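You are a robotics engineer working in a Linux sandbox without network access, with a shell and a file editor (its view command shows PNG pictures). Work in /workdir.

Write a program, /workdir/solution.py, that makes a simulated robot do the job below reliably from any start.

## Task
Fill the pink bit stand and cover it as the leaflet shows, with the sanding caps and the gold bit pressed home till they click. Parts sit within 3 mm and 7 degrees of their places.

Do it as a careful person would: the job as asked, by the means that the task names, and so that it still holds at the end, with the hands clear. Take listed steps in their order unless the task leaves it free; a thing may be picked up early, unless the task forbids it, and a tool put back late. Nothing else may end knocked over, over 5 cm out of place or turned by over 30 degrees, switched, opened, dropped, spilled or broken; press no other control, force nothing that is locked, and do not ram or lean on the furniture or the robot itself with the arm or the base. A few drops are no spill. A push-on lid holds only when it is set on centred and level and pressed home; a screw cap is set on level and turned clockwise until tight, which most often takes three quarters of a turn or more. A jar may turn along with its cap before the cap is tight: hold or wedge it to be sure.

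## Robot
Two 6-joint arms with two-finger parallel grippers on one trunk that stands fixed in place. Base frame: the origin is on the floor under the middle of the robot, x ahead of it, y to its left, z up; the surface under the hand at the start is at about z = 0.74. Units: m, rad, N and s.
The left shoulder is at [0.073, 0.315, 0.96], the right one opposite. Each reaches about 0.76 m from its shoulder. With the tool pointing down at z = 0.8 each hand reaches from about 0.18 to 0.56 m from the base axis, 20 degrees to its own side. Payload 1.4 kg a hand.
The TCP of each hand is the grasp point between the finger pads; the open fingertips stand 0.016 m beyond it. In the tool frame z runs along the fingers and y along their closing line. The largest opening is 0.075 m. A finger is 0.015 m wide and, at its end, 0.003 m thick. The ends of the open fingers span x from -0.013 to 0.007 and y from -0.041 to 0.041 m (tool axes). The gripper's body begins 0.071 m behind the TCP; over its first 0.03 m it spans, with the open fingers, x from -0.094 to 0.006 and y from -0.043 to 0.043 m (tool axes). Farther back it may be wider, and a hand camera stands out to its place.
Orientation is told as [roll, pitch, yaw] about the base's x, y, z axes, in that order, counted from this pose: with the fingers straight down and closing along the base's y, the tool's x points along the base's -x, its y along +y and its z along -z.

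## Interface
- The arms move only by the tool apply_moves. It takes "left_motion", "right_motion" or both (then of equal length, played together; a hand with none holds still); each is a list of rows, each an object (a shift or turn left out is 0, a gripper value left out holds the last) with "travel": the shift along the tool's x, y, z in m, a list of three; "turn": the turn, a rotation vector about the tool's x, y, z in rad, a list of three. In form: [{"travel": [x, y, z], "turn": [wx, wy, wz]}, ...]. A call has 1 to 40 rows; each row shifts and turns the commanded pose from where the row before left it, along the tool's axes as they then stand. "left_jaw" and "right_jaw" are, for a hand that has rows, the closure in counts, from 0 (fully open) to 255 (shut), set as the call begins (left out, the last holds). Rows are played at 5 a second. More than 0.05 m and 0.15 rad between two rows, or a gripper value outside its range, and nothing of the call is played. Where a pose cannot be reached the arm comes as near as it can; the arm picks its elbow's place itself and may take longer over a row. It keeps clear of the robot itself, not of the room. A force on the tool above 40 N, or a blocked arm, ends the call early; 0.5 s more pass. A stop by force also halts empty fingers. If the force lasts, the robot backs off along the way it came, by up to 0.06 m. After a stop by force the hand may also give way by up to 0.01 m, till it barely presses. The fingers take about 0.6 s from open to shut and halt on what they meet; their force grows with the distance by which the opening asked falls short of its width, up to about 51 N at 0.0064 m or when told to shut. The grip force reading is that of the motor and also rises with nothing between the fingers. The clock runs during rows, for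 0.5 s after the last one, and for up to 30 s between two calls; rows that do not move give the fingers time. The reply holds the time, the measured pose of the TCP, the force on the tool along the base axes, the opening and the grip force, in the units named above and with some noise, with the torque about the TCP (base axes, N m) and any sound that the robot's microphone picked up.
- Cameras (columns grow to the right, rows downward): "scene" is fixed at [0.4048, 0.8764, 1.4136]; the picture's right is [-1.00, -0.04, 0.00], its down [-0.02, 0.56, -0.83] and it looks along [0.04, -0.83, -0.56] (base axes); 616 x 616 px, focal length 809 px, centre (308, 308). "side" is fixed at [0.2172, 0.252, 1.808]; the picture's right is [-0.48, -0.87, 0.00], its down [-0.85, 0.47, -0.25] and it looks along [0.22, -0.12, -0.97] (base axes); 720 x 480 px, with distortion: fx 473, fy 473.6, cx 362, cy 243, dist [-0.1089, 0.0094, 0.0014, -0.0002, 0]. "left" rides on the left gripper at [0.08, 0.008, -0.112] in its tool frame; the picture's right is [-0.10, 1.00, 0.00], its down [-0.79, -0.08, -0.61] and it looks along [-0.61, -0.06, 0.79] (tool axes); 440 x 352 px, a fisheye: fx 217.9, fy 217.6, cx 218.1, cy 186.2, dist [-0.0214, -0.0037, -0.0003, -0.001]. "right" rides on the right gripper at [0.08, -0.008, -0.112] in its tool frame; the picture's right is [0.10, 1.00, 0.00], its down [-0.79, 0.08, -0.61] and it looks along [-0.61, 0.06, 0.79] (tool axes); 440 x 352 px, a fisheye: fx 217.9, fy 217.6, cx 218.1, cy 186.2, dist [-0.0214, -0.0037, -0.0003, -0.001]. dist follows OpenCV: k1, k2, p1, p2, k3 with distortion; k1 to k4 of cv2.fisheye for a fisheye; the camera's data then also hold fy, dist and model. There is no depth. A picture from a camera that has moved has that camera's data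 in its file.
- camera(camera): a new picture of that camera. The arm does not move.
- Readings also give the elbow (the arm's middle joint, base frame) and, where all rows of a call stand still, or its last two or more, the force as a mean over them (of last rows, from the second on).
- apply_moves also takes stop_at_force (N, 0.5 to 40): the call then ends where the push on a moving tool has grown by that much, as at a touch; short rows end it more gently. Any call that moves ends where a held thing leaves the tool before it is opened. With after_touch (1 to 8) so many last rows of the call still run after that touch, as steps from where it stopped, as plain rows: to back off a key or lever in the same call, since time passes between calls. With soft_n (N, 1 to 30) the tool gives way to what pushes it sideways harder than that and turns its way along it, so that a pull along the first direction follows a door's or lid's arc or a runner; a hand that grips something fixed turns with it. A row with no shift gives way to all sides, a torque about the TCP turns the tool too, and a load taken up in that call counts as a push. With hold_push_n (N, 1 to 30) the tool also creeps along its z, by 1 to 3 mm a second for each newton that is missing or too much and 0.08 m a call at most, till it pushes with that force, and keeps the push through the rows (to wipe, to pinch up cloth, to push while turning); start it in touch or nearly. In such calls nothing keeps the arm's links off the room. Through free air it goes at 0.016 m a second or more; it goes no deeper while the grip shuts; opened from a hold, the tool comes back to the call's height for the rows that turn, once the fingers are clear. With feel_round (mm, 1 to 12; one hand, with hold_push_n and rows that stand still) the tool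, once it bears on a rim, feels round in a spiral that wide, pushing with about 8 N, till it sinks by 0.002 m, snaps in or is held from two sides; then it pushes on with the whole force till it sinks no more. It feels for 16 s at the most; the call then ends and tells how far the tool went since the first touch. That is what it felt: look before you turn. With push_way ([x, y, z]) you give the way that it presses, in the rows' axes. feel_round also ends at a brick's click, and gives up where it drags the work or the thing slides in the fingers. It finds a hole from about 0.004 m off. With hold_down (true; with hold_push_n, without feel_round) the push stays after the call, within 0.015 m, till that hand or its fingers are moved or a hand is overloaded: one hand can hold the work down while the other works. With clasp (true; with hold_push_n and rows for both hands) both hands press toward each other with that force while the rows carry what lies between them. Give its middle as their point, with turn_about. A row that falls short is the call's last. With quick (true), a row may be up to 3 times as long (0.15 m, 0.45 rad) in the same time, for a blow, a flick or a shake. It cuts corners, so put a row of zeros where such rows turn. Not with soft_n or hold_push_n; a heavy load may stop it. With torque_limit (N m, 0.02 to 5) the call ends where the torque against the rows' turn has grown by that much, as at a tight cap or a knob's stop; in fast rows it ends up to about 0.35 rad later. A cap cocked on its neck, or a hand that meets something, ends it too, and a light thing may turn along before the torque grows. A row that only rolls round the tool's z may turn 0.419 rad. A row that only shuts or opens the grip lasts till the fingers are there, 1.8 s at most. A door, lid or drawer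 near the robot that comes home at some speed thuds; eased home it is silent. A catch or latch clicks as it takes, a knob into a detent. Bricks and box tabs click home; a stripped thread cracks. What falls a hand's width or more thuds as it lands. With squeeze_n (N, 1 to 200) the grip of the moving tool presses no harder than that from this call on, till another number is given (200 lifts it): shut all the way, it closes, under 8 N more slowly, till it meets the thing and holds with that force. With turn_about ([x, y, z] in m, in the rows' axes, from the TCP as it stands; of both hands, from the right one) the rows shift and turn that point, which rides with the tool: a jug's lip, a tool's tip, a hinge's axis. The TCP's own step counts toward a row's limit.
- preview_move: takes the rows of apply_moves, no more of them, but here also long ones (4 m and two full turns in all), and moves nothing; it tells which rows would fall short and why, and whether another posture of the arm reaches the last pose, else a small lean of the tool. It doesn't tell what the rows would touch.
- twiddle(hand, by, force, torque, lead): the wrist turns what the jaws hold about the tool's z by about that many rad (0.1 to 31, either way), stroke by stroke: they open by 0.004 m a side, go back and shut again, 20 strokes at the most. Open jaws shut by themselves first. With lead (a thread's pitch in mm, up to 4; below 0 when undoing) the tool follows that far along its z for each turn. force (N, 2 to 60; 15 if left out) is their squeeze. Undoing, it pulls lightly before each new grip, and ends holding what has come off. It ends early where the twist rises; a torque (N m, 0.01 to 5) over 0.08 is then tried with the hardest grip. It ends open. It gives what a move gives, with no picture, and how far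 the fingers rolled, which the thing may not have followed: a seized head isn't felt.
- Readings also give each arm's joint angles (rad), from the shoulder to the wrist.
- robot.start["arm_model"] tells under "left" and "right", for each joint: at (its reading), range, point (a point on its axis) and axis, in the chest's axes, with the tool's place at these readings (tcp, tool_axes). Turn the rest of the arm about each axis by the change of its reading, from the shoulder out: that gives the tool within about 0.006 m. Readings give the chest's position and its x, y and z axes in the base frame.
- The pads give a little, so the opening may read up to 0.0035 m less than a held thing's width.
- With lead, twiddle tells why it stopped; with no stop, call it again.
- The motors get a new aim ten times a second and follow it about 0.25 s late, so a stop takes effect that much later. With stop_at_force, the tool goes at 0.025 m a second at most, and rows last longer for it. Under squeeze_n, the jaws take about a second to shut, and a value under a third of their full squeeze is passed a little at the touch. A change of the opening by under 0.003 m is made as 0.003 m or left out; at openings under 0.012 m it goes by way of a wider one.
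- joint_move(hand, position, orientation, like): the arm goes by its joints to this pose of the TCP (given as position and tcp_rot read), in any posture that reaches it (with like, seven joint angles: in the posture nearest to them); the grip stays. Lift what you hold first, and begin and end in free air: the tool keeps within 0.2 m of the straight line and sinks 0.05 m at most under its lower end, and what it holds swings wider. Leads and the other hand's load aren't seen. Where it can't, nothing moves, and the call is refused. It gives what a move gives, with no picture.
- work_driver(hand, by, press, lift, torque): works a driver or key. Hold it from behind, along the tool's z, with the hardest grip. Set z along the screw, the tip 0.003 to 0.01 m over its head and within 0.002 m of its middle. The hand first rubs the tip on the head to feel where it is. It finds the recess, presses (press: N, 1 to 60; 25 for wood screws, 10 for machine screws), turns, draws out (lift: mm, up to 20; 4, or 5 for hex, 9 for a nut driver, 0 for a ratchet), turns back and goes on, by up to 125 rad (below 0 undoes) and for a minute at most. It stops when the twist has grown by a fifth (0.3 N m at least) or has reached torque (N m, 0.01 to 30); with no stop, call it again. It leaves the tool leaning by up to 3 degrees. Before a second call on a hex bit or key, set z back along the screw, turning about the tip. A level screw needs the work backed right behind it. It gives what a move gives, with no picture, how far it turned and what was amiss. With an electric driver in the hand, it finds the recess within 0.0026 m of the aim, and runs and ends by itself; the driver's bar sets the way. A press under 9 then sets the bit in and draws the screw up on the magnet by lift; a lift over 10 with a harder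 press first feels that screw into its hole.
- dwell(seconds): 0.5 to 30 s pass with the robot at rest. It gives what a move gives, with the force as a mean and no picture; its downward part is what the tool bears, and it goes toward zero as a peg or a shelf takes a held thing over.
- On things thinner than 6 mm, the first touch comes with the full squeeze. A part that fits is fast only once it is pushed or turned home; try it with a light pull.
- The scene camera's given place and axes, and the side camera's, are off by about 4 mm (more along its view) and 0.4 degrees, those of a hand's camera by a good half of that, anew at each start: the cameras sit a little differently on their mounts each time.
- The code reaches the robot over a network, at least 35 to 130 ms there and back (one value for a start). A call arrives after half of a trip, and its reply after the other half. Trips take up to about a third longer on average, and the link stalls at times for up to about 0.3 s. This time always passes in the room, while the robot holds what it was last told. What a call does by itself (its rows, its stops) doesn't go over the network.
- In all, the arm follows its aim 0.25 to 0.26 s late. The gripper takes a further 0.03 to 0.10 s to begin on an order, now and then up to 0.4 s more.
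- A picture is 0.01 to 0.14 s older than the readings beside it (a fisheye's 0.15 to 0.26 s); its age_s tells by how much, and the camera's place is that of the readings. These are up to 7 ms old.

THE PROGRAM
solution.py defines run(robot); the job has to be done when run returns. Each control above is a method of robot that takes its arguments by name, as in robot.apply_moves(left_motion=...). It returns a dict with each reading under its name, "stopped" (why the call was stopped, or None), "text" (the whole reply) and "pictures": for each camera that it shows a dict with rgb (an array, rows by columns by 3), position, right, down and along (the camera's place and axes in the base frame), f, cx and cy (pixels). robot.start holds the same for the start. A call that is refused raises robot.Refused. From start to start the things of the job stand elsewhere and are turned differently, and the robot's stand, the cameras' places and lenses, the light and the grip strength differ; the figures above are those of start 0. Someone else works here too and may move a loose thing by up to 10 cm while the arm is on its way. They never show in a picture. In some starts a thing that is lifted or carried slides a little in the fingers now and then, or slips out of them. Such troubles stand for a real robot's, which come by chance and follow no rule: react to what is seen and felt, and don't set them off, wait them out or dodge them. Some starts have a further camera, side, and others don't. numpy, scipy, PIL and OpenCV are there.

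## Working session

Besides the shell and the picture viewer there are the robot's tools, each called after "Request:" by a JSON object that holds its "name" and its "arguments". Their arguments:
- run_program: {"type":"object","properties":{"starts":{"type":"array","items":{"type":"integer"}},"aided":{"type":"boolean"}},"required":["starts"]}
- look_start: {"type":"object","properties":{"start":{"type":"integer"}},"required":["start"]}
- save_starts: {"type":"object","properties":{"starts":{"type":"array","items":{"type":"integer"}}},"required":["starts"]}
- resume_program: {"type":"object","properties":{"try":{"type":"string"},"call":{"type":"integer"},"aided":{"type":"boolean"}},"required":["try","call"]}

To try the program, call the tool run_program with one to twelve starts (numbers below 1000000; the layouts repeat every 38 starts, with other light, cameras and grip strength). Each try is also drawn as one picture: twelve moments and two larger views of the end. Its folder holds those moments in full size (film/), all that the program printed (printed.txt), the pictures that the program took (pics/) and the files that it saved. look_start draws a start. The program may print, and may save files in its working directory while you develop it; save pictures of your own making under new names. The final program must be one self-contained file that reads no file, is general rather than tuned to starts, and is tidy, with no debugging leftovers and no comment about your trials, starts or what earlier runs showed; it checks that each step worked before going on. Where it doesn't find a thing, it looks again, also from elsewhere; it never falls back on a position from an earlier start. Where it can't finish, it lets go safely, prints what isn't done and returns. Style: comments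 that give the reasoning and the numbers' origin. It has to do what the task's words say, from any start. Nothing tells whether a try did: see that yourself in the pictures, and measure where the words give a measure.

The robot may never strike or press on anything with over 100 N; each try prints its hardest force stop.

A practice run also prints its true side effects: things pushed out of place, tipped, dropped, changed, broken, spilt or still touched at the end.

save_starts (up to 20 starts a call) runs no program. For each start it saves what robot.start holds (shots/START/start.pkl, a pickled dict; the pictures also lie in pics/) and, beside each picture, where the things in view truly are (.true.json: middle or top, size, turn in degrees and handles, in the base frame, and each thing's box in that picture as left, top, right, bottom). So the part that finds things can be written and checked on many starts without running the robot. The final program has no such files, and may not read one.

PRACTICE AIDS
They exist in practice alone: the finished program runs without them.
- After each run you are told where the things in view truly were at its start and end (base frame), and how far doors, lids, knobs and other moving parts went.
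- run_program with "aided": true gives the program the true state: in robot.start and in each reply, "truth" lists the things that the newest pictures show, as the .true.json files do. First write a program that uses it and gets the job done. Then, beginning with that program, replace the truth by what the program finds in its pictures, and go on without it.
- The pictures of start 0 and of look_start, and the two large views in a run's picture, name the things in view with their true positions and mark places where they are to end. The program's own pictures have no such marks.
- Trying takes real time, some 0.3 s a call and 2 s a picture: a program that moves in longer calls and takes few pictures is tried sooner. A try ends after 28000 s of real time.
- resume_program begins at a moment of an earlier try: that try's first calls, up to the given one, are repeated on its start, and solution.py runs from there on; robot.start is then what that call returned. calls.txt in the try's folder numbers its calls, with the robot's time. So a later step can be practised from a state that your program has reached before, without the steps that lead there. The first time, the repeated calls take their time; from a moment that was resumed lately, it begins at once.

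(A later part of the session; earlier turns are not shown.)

```bash
cd /workdir && ls && wc -l src/*.py && cat src/a_base.py
```

```text
__pycache__
cal1.py
cal10.py
cal2.py
cal3.py
cal4.py
cal5.py
cal6.py
cal7.py
cal8.py
cal9.py
cal_0.pkl
cal_38.pkl
cal_76.pkl
cal_all.pkl
cal_arm.pkl
cal_e.pkl
cal_f.pkl
col1.py
colors0.py
common.py
crop.py
det1.py
dev.py
dev2.py
feas.py
fing.py
fing2.py
fing3.py
fing4.py
geo1.py
geo2.py
ho1.py
kin.py
mont.py
mos.py
mos2.py
ov1.py
own_left.pkl
own_right.pkl
pics
prof.py
reach1.py
rep1.py
runs
shots
solution.py
src
start0
sv.py
view
views_left.pkl
  253 src/a_base.py
  146 src/b_arm.py
  241 src/c_marks.py
  160 src/d_track.py
   88 src/e_room.py
  184 src/f_rig.py
  253 src/g_parts.py
 1325 total
import copy
import functools

import cv2
import numpy as np
from scipy import ndimage

MM = 0.001
DEG = np.pi / 180
TABLE = 0.74                       # height of the table top; the world frame is tied to it
EX, EY, UP = np.eye(3)
HANDS = ("left", "right")
OTHER = {"left": "right", "right": "left"}
DOWN_POSE = np.diag([-1.0, 1.0, -1.0])   # tool axes when roll, pitch and yaw read zero


# ---------------------------------------------------------------- geometry

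def unit(v):
    v = np.asarray(v, float)
    return v / np.maximum(np.linalg.norm(v, axis=-1, keepdims=True), 1e-12)


def norm(v):
    return np.linalg.norm(v, axis=-1)


def cross(a, b):
    """np.cross without its overhead, which dominates on arrays as small as these."""
    a, b = np.asarray(a, float), np.asarray(b, float)
    return a[..., [1, 2, 0]] * b[..., [2, 0, 1]] - a[..., [2, 0, 1]] * b[..., [1, 2, 0]]


def rot(v):
    return cv2.Rodrigues(np.array(v, float))[0]


def rotvec(R):
    v = 0.5 * np.array([R[2, 1] - R[1, 2], R[0, 2] - R[2, 0], R[1, 0] - R[0, 1]])
    s, c = np.sqrt(v @ v), 0.5 * (R[0, 0] + R[1, 1] + R[2, 2] - 1)
    if c < -0.99:
        return cv2.Rodrigues(np.ascontiguousarray(R))[0].ravel()
    return v * (np.arctan2(s, c) / s) if s > 1e-12 else v


def angle(a, b):
    return np.arctan2(norm(cross(a, b)), np.sum(np.multiply(a, b), -1))


def turn_onto(a, b):
    """The least rotation that takes direction a to direction b."""
    return rot(unit(cross(a, b)) * angle(a, b))


def across(axis):
    """Two unit vectors square to an axis and to each other."""
    u = unit(cross(axis, EX if abs(axis[0]) < 0.8 else EY))
    return u, cross(axis, u)


def frame(R=None, p=(0, 0, 0)):
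    M = np.eye(4)
    if R is not None:
        M[:3, :3] = R
    M[:3, 3] = p
    return M


def flat_frame(x, y, yaw):
    """Frame of a thing that stands on the table."""
    return frame(rot(UP * yaw), (x, y, TABLE))


def inverse(M):
    return frame(M[:3, :3].T, -M[:3, :3].T @ M[:3, 3])


def carry(M, points):
    return np.asarray(points, float) @ M[:3, :3].T + M[:3, 3]


def shifted(M, d):
    return frame(M[:3, :3], M[:3, 3] + d)


def nudge(v):
    """Small motion from six numbers: shift, then rotation vector."""
    return frame(rot(v[3:]), v[:3])


def twist(M):
    """The six numbers of a small motion."""
    return np.r_[M[:3, 3], rotvec(M[:3, :3])]


def blend(A, B, t):
    turn = rotvec(A[:3, :3].T @ B[:3, :3])
    return frame(A[:3, :3] @ rot(turn * t), A[:3, 3] + (B[:3, 3] - A[:3, 3]) * t)


def gap(A, B):
    """Distance and angle between two poses."""
    return norm(A[:3, 3] - B[:3, 3]), norm(rotvec(A[:3, :3].T @ B[:3, :3]))


def circle(n):
    a = (np.arange(n) + 0.5) * 2 * np.pi / n
    return np.stack([np.cos(a), np.sin(a), 0 * a], 1)


def grid(xs, ys, z):
    return np.stack(np.broadcast_arrays(np.asarray(xs)[:, None], np.asarray(ys)[None, :], z), -1)


class Box:
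    """A box given by two corners in a frame of its own."""

    def __init__(self, low, high, M=None):
        self.low, self.high = np.array(low, float), np.array(high, float)
        self.M = np.eye(4) if M is None else M

    def at(self, M):
        return Box(self.low, self.high, M @ self.M)

    def local(self, points):
        return (points - self.M[:3, 3]) @ self.M[:3, :3]

    def corners(self):
        pick = np.array([[i, j, k] for i in (0, 1) for j in (0, 1) for k in (0, 1)])
        return carry(self.M, np.where(pick, self.high, self.low))

    def distance(self, points):
        """Signed distance, negative inside."""
        p = self.local(points)
        d = np.maximum(self.low - p, p - self.high)
        return norm(np.maximum(d, 0)) + np.minimum(d.max(-1), 0)

    def entry(self, eye, points):
        """Where the sight lines to the points enter the box (1 = at the point), inf if never."""
        o = self.local(eye)
        d = self.local(points) - o
        d = np.where(np.abs(d) < 1e-9, 1e-9, d)
        a, b = (self.low - o) / d, (self.high - o) / d
        near, far = np.minimum(a, b).max(-1), np.maximum(a, b).min(-1)
        return np.where((near < far) & (far > 0), near, np.inf)


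# ---------------------------------------------------------------- pictures

WOOD = np.array([165.0, 135.0, 102.0])   # every picture is balanced to show the table like this
FISHEYE_RIM = 1.03                       # radius of the lit part of a hand's picture, in focal lengths


class View:
    """One picture with its lens, its corrected pose and the pixels that show the room."""

    def __init__(self, camera, picture):
        self.camera = camera
        self.raw = picture["rgb"]
        self.rgb = self.raw.astype(np.float32)
        self.focal = np.array([picture["f"], picture.get("fy", picture["f"])], float)
        self.centre = np.array([picture["cx"], picture["cy"]], float)
        self.model, self.dist = picture.get("model"), picture.get("dist")
        axes = np.array([picture["right"], picture["down"], picture["along"]], float).T
        u, _, vt = np.linalg.svd(axes)
        self.told = frame(u @ vt, picture["position"])
        self.pose = self.told
        self.free = np.zeros(self.raw.shape[:2], np.uint8)
        self.free[2:-2, 2:-2] = 1
        if self.model == "fisheye":        # its picture is round, and black in the corners
            v, u = np.indices(self.free.shape)
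            self.free[np.hypot(u - self.centre[0], v - self.centre[1]) > FISHEYE_RIM * self.focal[0]] = 0
        self.marks = []                    # the landmarks that gave its pose
        self.shared = {}                   # images derived from it, made when first needed

    @property
    def eye(self):
        return self.pose[:3, 3]

    def seen_from(self, M):
        """The same picture, with its pose given in the frame M."""
        view = copy.copy(self)
        view.pose = inverse(M) @ self.pose
        return view

    def lens(self, c):
        """Pixels of points given in the camera's frame."""
        if self.model == "fisheye":
            r = np.maximum(np.hypot(c[..., 0], c[..., 1]), 1e-9)
            t = np.minimum(np.arctan2(r, c[..., 2]), 1.6)
            t2, k = t * t, self.dist
            xy = c[..., :2] * (t * (1 + t2 * (k[0] + t2 * (k[1] + t2 * (k[2] + t2 * k[3])))) / r)[..., None]
        else:
            xy = c[..., :2] / np.maximum(c[..., 2:], 1e-3)
        return xy * self.focal + self.centre

    def project(self, points):
        return self.lens((points - self.eye) @ self.pose[:3, :3])

    def rays(self, uv):
        """Unit sight lines of pixels, in the world's axes."""
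        xy = (np.asarray(uv, float) - self.centre) / self.focal
        if self.model != "fisheye":
            c = unit(np.concatenate([xy, np.ones_like(xy[..., :1])], -1))
        else:
            bent = np.maximum(norm(xy), 1e-9)
            t, k = bent, self.dist
            for _ in range(5):
                t2 = np.minimum(t * t, 2.5)
                t = bent / (1 + t2 * (k[0] + t2 * (k[1] + t2 * (k[2] + t2 * k[3]))))
            c = np.concatenate([xy * (np.sin(t) / bent)[..., None], np.cos(t)[..., None]], -1)
        return c @ self.pose[:3, :3].T

    def scale(self, points):
        """Pixels per metre at these points."""
        return self.focal[0] / norm(points - self.eye)

    def read(self, uv, image=None, how=cv2.INTER_LINEAR):
        """Values of the picture (or of an image of its size) at pixel positions of any shape."""
        image = self.rgb if image is None else image
        flat = np.asarray(uv, np.float32).reshape(-1, 2)
        n, width = len(flat), min(max(len(flat), 1), 4096)      # remap takes no longer rows
        padded = np.zeros((max(-(-n // width), 1) * width, 2), np.float32)
        padded[:n] = flat
        out = cv2.remap(image, padded.reshape(-1, width, 2), None, how)
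        return out.reshape((-1,) + image.shape[2:])[:n].reshape(np.shape(uv)[:-1] + image.shape[2:])

    def shows(self, uv):
        return self.read(uv, self.free, cv2.INTER_NEAREST) > 0

    def without(self, clouds, margin):
        """The same picture, less the convex hulls of some point clouds widened by some pixels."""
        view = copy.copy(self)
        view.free = self.free.copy()
        for points in clouds:
            c = (points - self.eye) @ self.pose[:3, :3]
            uv = self.lens(c[c[:, 2] > 0.1 * norm(c)])
            if len(uv) >= 3:
                hull = cv2.convexHull(np.round(np.clip(uv, -3000, 3000)).astype(np.int32))
                cv2.fillConvexPoly(view.free, hull, 0)
                if margin:
                    cv2.polylines(view.free, [hull], True, 0, 2 * margin)
        return view

    def balance(self, last_gain):
        """Take out colour cast and exposure, with the bare wood as the reference."""
        uv = self.project(grid(np.arange(0.24, 0.66, 0.006), np.arange(-0.5, 0.55, 0.006), TABLE))
        c = self.read(uv[self.shows(uv)])
        wood = c[(c[:, 0] > 1.02 * c[:, 1]) & (c[:, 0] < 1.45 * c[:, 1]) & (c[:, 1] > 1.1 * c[:, 2])
                 & (c[:, 0] > 60) & (c[:, 0] < 250)]
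        gain = WOOD / np.median(wood, 0) if len(wood) > 200 else last_gain
        self.rgb = self.raw.astype(np.float32) * gain.astype(np.float32)
        return gain
```

```bash
cd /workdir && cat src/b_arm.py src/c_marks.py
```

```text
from a_base import *


# ---------------------------------------------------------------- the arms
# Lengths and ranges are those of robot.start["arm_model"]. Both arms are built alike: a turn about
# the upright, three pitch joints, a yaw joint and a roll, whose axis passes 44 mm beside the TCP.

SHOULDER = {"left": np.array([0.06, 0.3, 0.96]), "right": np.array([0.06, -0.3, 0.96])}
UPPER_ARM, FOREARM, FOREARM_RISE, WRIST, HAND, HAND_OFFSET = 0.264, 0.245, 0.06, 0.074, 0.1663, 0.044
JOINT_AXES = (2, 1, 1, 1, 2, 0)
ELBOW_KINK = np.arctan2(FOREARM_RISE, FOREARM)
LOW_LIMIT = np.array([-2.0, -1.536, ELBOW_KINK + 0.2 - np.pi / 2, -1.536, -1.536, -2.06])
HIGH_LIMIT = np.array([2.0, 2.06, 1.48, 1.536, 1.536, 2.06])


def spin(axis, angles):
    """Frames turned about one of their own axes, for an array of angles."""
    M = np.zeros(np.shape(angles) + (4, 4))
    a, b = (axis + 1) % 3, (axis + 2) % 3
    M[..., axis, axis] = M[..., 3, 3] = 1
    M[..., a, a] = M[..., b, b] = np.cos(angles)
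    M[..., b, a] = np.sin(angles)
    M[..., a, b] = -M[..., b, a]
    return M


def twist_slopes(M, point):
    """Shift of a point and turn (world axes) for each of the six small motions of frame M."""
    R = M[:3, :3]
    return np.block([[R, cross(R.T, point - M[:3, 3]).T], [np.zeros((3, 3)), R]])


class Arm:
    """Kinematics of one arm, as its motors read it and as it truly is. The difference is a small
    motion ahead of each joint, one at the TCP and one at the camera's mount."""

    def __init__(self, hand):
        self.shoulder = SHOULDER[hand]
        steps = (self.shoulder, (0.02, 0, 0), (0, 0, UPPER_ARM), (FOREARM, 0, FOREARM_RISE), (WRIST, 0, 0), (0, 0, 0))
        self.links = [frame(None, p) for p in steps] + [frame(rot(EY * np.pi / 2), (HAND, 0, -HAND_OFFSET))]
        self.mount = np.eye(4)             # the camera in the tool's frame, as it is given
        self.set_errors(np.zeros(48))

    def set_errors(self, x):
        small = [nudge(v) for v in x.reshape(8, 6)]
        self.true_links = [link @ e for link, e in zip(self.links, small)]
        self.true_mount = self.mount @ small[7]

    def chain(self, q, links):
        """The frames ahead of the six joints, then the tool's. q may hold many postures."""
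        frames = [links[0]]
        for i, axis in enumerate(JOINT_AXES):
            frames.append(frames[-1] @ spin(axis, q[..., i]) @ links[i + 1])
        return frames

    def read_pose(self, q):
        return self.chain(q, self.links)[-1]

    def pose(self, q):
        return self.chain(q, self.true_links)[-1]

    def jacobian(self, q, point):
        frames = self.chain(q, self.true_links)
        return np.stack([twist_slopes(M, point)[:, 3 + axis] for M, axis in zip(frames, JOINT_AXES)], 1)

    def read_angles(self, M):
        """The posture (elbow up) in which the motors read the pose M."""
        x, z = M[..., :3, 0], M[..., :3, 2]
        w = M[..., :3, 3] - HAND * z - HAND_OFFSET * x - self.shoulder
        base = np.arctan2(w[..., 1], w[..., 0])
        R = spin(2, -base)[..., :3, :3] @ M[..., :3, :3]
        pitch = np.arctan2(-R[..., 2, 2], R[..., 0, 2])
        yaw = np.arcsin(np.clip(R[..., 1, 2], -1, 1))
        R = (spin(2, -yaw) @ spin(1, -pitch))[..., :3, :3] @ R
        roll = np.arctan2(R[..., 1, 0], -R[..., 2, 0])
        out = np.hypot(w[..., 0], w[..., 1]) - 0.02 - WRIST * np.cos(pitch)
        up = w[..., 2] + WRIST * np.sin(pitch)
        fore = np.hypot(FOREARM, FOREARM_RISE)
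        bend = np.arccos(np.clip((out * out + up * up - UPPER_ARM ** 2 - fore ** 2) / (2 * UPPER_ARM * fore), -1, 1))
        lean = np.arctan2(out, up) - np.arctan2(fore * np.sin(bend), UPPER_ARM + fore * np.cos(bend))
        elbow = bend + ELBOW_KINK - np.pi / 2
        return np.stack([base, lean, elbow, pitch - lean - elbow, yaw, roll], -1)

    def angles(self, M):
        """The posture in which the tool truly has the pose M."""
        q = self.read_angles(M)
        for _ in range(4):
            q = self.read_angles(self.read_pose(q) @ np.linalg.inv(self.pose(q)) @ M)
        return q


def leeway(q):
    """Least distance of a posture from the joints' limits; negative if it is out of reach."""
    return np.minimum(q - LOW_LIMIT, HIGH_LIMIT - q).min(-1)


def reading_pose(reply, hand):
    roll, pitch, yaw = reply[hand + "_tcp_rot"]
    return frame(rot(UP * yaw) @ rot(EY * pitch) @ rot(EX * roll) @ DOWN_POSE, reply[hand + "_position"])


# ---------------------------------------------------------------- the shape of a hand
# From the robot's data and from pictures that one hand took of the other. A finger is a wedge:
# straight on the camera's side, flaring on the other, and thicker toward its root.

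TIP, FINGER_EDGE, WIDE_OPEN = 0.016, 0.0065, 0.075
FINGER_Z = np.array([-0.071, -0.052, -0.046, -0.033, -0.012, 0.004, TIP])
FINGER_FLARE = np.array([-0.094, -0.094, -0.072, -0.050, -0.030, -0.016, -0.003])
FINGER_THICK = np.array([0.030, 0.027, 0.023, 0.0165, 0.0075, 0.0046, 0.0025])
HAND_BOXES = [Box((-0.094, -0.050, -0.100), (0.007, 0.050, -0.062)),      # body
              Box((-0.076, -0.032, -0.200), (-0.012, 0.032, -0.100)),     # motor and roll joint
              Box((-0.012, -0.010, -0.130), (0.070, 0.010, -0.112)),      # camera's boom
              Box((0.070, -0.020, -0.137), (0.102, 0.020, -0.103))]       # camera
HAND_BOUNDS = Box((-0.094, -0.07, -0.2), (0.102, 0.07, TIP))
# A rougher cover of the same, to keep the two arms apart: x, y, z and radius.
HAND_BALLS = np.array([(-3, 0, 0, 20), (-15, 0, -28, 35), (-15, 25, -70, 42), (-15, -25, -70, 42), (-70, 25, -72, 42),
                       (-70, -25, -72, 42), (-44, 0, -125, 48), (-44, 0, -170, 50), (30, 0, -121, 25),
                       (86, 0, -120, 31)]) * MM


def finger_distance(p, opening):
    """Signed distance of points (tool frame) from the nearer finger."""
    x, y, z = p[..., 0], np.abs(p[..., 1]) - opening / 2, p[..., 2]
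    # The factors are the cosines of the two slanted faces.
    flare = 0.7 * (np.interp(z, FINGER_Z, FINGER_FLARE) - x)
    outer = 0.95 * (y - np.interp(z, FINGER_Z, FINGER_THICK))
    d = np.stack([np.maximum(x - FINGER_EDGE, flare), np.maximum(-y, outer), np.maximum(z - TIP, FINGER_Z[0] - z)], -1)
    return norm(np.maximum(d, 0)) + np.minimum(d.max(-1), 0)


def hand_distance(p, opening):
    return np.min([finger_distance(p, opening)] + [box.distance(p) for box in HAND_BOXES], 0)


@functools.lru_cache(maxsize=64)
def hand_points(opening):
    """Points on the edges of a hand, dense at the fingertips."""
    points = []
    for z in (TIP, 0.012, 0.007, 0.001, -0.005, -0.012, -0.022, -0.033, -0.046, -0.052):
        flare, thick = np.interp(z, FINGER_Z, FINGER_FLARE), np.interp(z, FINGER_Z, FINGER_THICK)
        points += [(x, side * (opening / 2 + y), z) for x in np.linspace(flare, FINGER_EDGE, 4)
                   for y in (0, thick) for side in (-1, 1)]
    for box in HAND_BOXES:
        xs, ys, zs = np.linspace(box.low, box.high, 3).T
        points += [(x, y, z) for x in xs for y in ys for z in zs]
    return np.array(points)
from b_arm import *


# ---------------------------------------------------------------- the two landmarks
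# Sizes are measured from pictures, in frames on the table under the middle of each block.

STAND_TOP = 20 * MM
STAND_BOXES = [Box((-0.1035, -0.0423, 0), (0.152, 0.0423, 0.0077)),
               Box((-0.094, -0.0335, 0), (0.094, 0.0335, 0.019))]       # under its chamfer
CUP = np.array([0.125, 0, 0.050])            # middle of the cup's rim
CUP_BOX = Box((0.110, -0.015, 0), (0.140, 0.015, 0.050))
STAND_COLOUR = np.array([120.0, 88.0, 96.0])
# The leaflet's plan: for each bit its hole (mm), and the radius and colour of the ring round it.
RINGS = {"orange": (-75, 16, 7.6, (180, 96, 58)), "blue": (-45, 16, 7.6, (61, 74, 139)),
         "green": (-15, 16, 7.6, (70, 112, 73)), "yellow": (15, 16, 7.6, (180, 153, 73)),
         "pink": (45, 16, 7.6, (183, 113, 141)), "white": (75, 16, 7.6, (189, 178, 181)),
         "small mandrel": (-60, -16, 6.1, (102, 67, 57)), "medium mandrel": (-30, -16, 7.3, (102, 67, 57)),
         "large mandrel": (0, -16, 8.7, (102, 67, 57)), "purple": (30, -16, 7.6, (86, 53, 107)),
         "red": (60, -16, 7.6, (137, 50, 54))}
HOLES = {name: np.array([x * MM, y * MM, STAND_TOP]) for name, (x, y, _, _) in RINGS.items()}

TRAY_TOP = 20 * MM
LEDGE = 6 * MM
TRAY_BOXES = [Box((-0.0858, -0.0668, 0), (0.0662, 0.0668, 0.0055)),
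              Box((-0.049, -0.0666, 0), (0.049, 0.0666, 0.0206))]
TRAY_COLOUR = np.array([68.0, 77.0, 84.0])
TRAY_HOLES = grid(np.arange(-1, 2) * 0.032, np.arange(-1.5, 2) * 0.032, TRAY_TOP).reshape(-1, 3)
HOLE_DEPTH = 14 * MM                       # in both
LIGHT = unit(np.ones(3))                   # colour weights that see brightness


def tint(colour, against):
    """Weights that see a colour but give zero for another one in any light or shade."""
    b = unit(against)
    return unit(colour - (colour @ b) * b)


class Edges:
    """Points on the edges of a thing: place, tangent, outward direction, the colour weights under
    which the picture gets darker on the way out, and the number of the edge that each is on."""

    def __init__(self, point, tangent, outward, weight, group=0):
        self.point = np.reshape(point, (-1, 3))
        self.tangent, self.outward, self.weight = (
            np.broadcast_to(a, self.point.shape) for a in (tangent, outward, weight))
        self.group = np.broadcast_to(group, len(self.point))

    def fields(self):
        return self.point, self.tangent, self.outward, self.weight, self.group

    def only(self, keep):
        return Edges(*(a[keep] for a in self.fields()))

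    @staticmethod
    def join(many):
        *fields, _ = (np.concatenate(a) for a in zip(*(e.fields() for e in many)))
        first = np.cumsum([0] + [e.group.max(initial=0) + 1 for e in many])
        return Edges(*fields, np.concatenate([e.group + n for e, n in zip(many, first)]))

    def in_picture(self, view):
        """Pixel positions and outward unit normals."""
        uv = view.project(self.point)
        t = unit(view.project(self.point + MM * self.tangent) - uv)
        n = np.stack([t[:, 1], -t[:, 0]], 1)
        out = view.project(self.point + MM * self.outward) - uv
        return uv, n * np.where(np.sum(n * out, 1) < 0, -1, 1)[:, None]


def ring_edges(centre, radius, weight, n=14):
    c = circle(n)
    return Edges(centre + radius * c, cross(UP, c), c, weight)


def outline(boxes, eye, weight, feet=True, step=5 * MM):
    """Edges along which boxes (in their common frame, as is the eye) stand out against the table."""
    found = []
    for box in boxes:
        for a, b in ((0, 1), (1, 0)):
            for side, bound in ((-1, box.low), (1, box.high)):
                facing = (eye[a] - bound[a]) * side > 0
                if facing and not feet:
                    continue
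                p = np.zeros((int((box.high[b] - box.low[b]) / step), 3))
                p[:, a], p[:, 2] = bound[a], box.low[2] if facing else box.high[2]
                p[:, b] = np.linspace(box.low[b] + 3 * MM, box.high[b] - 3 * MM, len(p))
                found.append(Edges(p, np.eye(3)[b], side * np.eye(3)[a], weight))
    edges = Edges.join(found)
    beside = edges.point + 1.5 * MM * edges.outward
    return edges.only(np.all([box.entry(eye, beside) == np.inf for box in boxes], 0))


def stand_edges(eye):
    rings = Edges.join([ring_edges(HOLES[name], r * MM, tint(np.array(c, float), STAND_COLOUR))
                        for name, (_, _, r, c) in RINGS.items()])
    # The polished sides mirror the table, so only top edges serve.
    rim = outline(STAND_BOXES, eye, -tint(WOOD, STAND_COLOUR), feet=False, step=8 * MM)
    edges = Edges.join([rings, rim])
    return edges.only(CUP_BOX.entry(eye, edges.point) == np.inf)


def tray_edges(eye):
    holes = [ring_edges(hole, 2.7 * MM, -LIGHT, 6) for hole in TRAY_HOLES]
    return Edges.join(holes + [outline(TRAY_BOXES, eye, -tint(WOOD, TRAY_COLOUR))])


def finger_edges():
    """Outline of the wide open fingers (tool frame), as the hand's own camera sees it. The corners
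    (mm; y from the pad outward) are a mean over pictures with many different mounts."""
    inner = [(-8.5, 0, 10), (-15.5, 0.3, 4), (-22.7, 0.7, -4), (-29.2, 1, -12), (-37.4, 1.5, -22), (-46.7, 2, -33)]
    outer = [(6.2, 3.1, 12), (6.3, 4.6, 4), (6.3, 6, -4), (6.3, 7.3, -12), (6.4, 12.2, -24), (6.4, 18.8, -40)]
    tip = [(4.9, 0.6, 16.3), (4.9, 1, 16.3)]
    edges = []
    for side in (-1, 1):
        for corners, outward in ((inner, -EY), (outer, EY), (tip, UP)):
            p = (np.array(corners) * MM + EY * WIDE_OPEN / 2) * (1, side, 1)
            edges += [Edges(p[:-1] + t * np.diff(p, axis=0), unit(np.diff(p, axis=0)), outward * (1, side, 1), -LIGHT)
                      for t in (1 / 6, 1 / 2, 5 / 6)]
    return Edges(*Edges.join(edges).fields()[:4])        # one outline: all of it blurs alike


def edge_strengths(view, uv, normal, weight, offsets):
    """Fall of the weighted colour, per pixel, at offsets along the normals."""
    along = np.stack([-normal[:, 1], normal[:, 0]], 1)
    step = offsets[1] - offsets[0]
    pad = int(np.ceil(2.4 / step))
    u = offsets[0] + step * np.arange(-pad, len(offsets) + pad)
    line = uv[:, None] + u[None, :, None] * normal[:, None]
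    colours = sum(view.read(line + k * along[:, None]) for k in (-0.8, 0, 0.8)) / 3
    profile = np.einsum("nuc,nc->nu", colours, weight)
    x = step * np.arange(-pad, pad + 1)
    kernel = -x * np.exp(-x * x / (2 * 0.8 ** 2))
    kernel /= np.sum(-x * kernel)
    return np.lib.stride_tricks.sliding_window_view(profile, len(x), 1) @ kernel


def strongest(strength, offsets):
    """Place and height of each row's peak, and whether it lies inside the row."""
    i = strength.argmax(1)
    inside = (i > 0) & (i < len(offsets) - 1)
    i = np.clip(i, 1, len(offsets) - 2)
    a, b, c = (strength[np.arange(len(i)), i + k] for k in (-1, 0, 1))
    fine = np.clip(0.5 * (a - c) / np.minimum(a - 2 * b + c, -1e-6), -1, 1)
    return offsets[i] + fine * (offsets[1] - offsets[0]), b, inside


def find_edges(view, edges, reach):
    """Where the edges really show, within reach pixels: (which, pixel, normal, trust)."""
    uv, normal = edges.in_picture(view)
    offsets = np.arange(-reach, reach + 0.1, 0.5)
    place, height, inside = strongest(edge_strengths(view, uv, normal, edges.weight, offsets), offsets)
    uv = uv + place[:, None] * normal
    ok = inside & (height > 1.5) & view.shows(uv + 2 * normal) & view.shows(uv - 2 * normal)
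    return ok, uv[ok], normal[ok], np.minimum(height[ok] / 6, 1)


def pixel_slopes(view, points, normal):
    """Change of the pixel along each normal for each of the six small motions of the points' frame."""
    uv = view.project(points)
    g = np.stack([np.sum((view.project(points + 1e-4 * e) - uv) * normal, 1) / 1e-4 for e in np.eye(3)], 1)
    return np.hstack([g, cross(points, g)])


def best_shift(view, edges, reach):
    """The shift in the picture, up to reach pixels, that puts most of the edges on real ones."""
    if "slopes" not in view.shared:
        soft = cv2.GaussianBlur(view.rgb, (0, 0), 1.3)
        view.shared["slopes"] = np.concatenate([cv2.Sobel(soft, -1, 1, 0), cv2.Sobel(soft, -1, 0, 1)], 2) / 8
    pad = 2 * reach
    slopes = cv2.copyMakeBorder(view.shared["slopes"] * view.free[..., None], *[pad] * 4, cv2.BORDER_CONSTANT)
    uv, normal = edges.in_picture(view)
    weight = -(normal[:, :, None] * edges.weight[:, None, :]).reshape(-1, 6).astype(np.float32)
    votes = np.zeros((pad + 1, pad + 1), np.float32)
    for (u, v), w in zip(np.round(uv).astype(int) + reach, weight):
        patch = slopes[max(v, 0):v + pad + 1, max(u, 0):u + pad + 1]
        if patch.shape[:2] == votes.shape:
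            votes += np.clip(patch @ w, -2, 4)
    return np.array(np.unravel_index(votes.argmax(), votes.shape)[::-1]) - reach


def register(view, edges, spread, first=np.zeros(6), reach=4):
    """Fit a body to its edges in one picture, whose pose is given in the body's frame. spread is the
    covariance of the body's six small motions, first a guess of them. Returns the motion, its new
    covariance and the number of edge points that agree."""
    # More unknowns take up what points have in common: blur and shadows move a whole edge by some
    # 0.5 px, and the errors of model and lens move the whole picture by some 0.15 px.
    groups = edges.group.max() + 1
    prior = np.diag(1 / np.array([1] * 6 + [0.15] * 2 + [0.5] * groups) ** 2)
    prior[:6, :6] = np.linalg.inv(spread)
    x = np.r_[first, np.zeros(2 + groups)]
    for width in (reach, max(reach / 2, 2.5), 2.5):
        ok, uv, normal, trust = find_edges(view.seen_from(nudge(x[:6])), edges, width)
        points, member = edges.point[ok], np.eye(groups)[edges.group[ok]]
        for tolerance in np.geomspace(width / 2, max(width / 6, 0.8), 3):
            local = view.seen_from(nudge(x[:6]))
            J = np.hstack([pixel_slopes(local, points, normal), normal, member])
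            miss = np.sum((uv - local.project(points)) * normal, 1)
            left = miss - J[:, 6:] @ x[6:]
            w = trust / (1 + (left / tolerance) ** 2) / (1 + (miss / (2 * tolerance)) ** 2) ** 2 / 0.6 ** 2
            H = prior + J.T @ (J * w[:, None])
            x += np.linalg.solve(H, J.T @ (w * left) - prior @ x)
    return nudge(x[:6]), np.linalg.inv(H)[:6, :6], np.sum(trust * (np.abs(miss) < 1.2))


def stand_likeness(c):
    """Of all large things only the stand has less green than both red and blue."""
    return (c[..., 2] > 0.97 * c[..., 1]) & (c[..., 0] > 1.15 * c[..., 1])


def tray_likeness(c):
    return (c[..., 2] > 1.05 * c[..., 0]) & (c[..., 1] > c[..., 0]) & (c[..., 1] < 130)


def find_patch(view, box, likeness, yaws, ys):
    """Best place for a box's footprint among the pixels of its colour: (share that fits, frame)."""
    step = 4 * MM
    xs, ys = np.arange(0.2, 0.8, step), np.arange(*ys, step)
    uv = view.project(grid(xs, ys, TABLE + 0.012))
    votes = (np.where(likeness(view.read(uv)), 1, -1) * view.shows(uv)).astype(np.float32)
    cells = grid(np.arange(-42, 43) * step, np.arange(-42, 43) * step, 0.003)
    best = (-np.inf, None)
    for yaw in yaws:
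        d = box.distance(cells @ rot(UP * yaw))
        kernel = ((d < 0) * 1.0 - 0.5 * ((d > 0.008) & (d < 0.02))).astype(np.float32)
        score = cv2.filter2D(votes, -1, kernel / np.abs(kernel).sum(), borderType=cv2.BORDER_CONSTANT)
        i, j = np.unravel_index(score.argmax(), score.shape)
        if score[i, j] > best[0]:
            best = score[i, j], flat_frame(xs[i], ys[j], yaw)
    return best


def stand_guesses(view):
    """The footprint alone does not tell which end has the cup, so both ways are offered."""
    score, M = find_patch(view, STAND_BOXES[0], stand_likeness, np.arange(0, 180, 3) * DEG, (-0.4, 0.35))
    middle = (STAND_BOXES[0].low[0] + STAND_BOXES[0].high[0]) / 2
    return [M, M @ frame(rot(UP * np.pi), (2 * middle, 0, 0))] if score > 0.3 else []


def tray_guesses(view):
    """The tray stands square to the table, on the robot's left; the like plate on the right is not it."""
    score, M = find_patch(view, TRAY_BOXES[0], tray_likeness, np.arange(-12, 13, 3) * DEG, (-0.05, 0.5))
    return [M] if score > 0.3 else []
```

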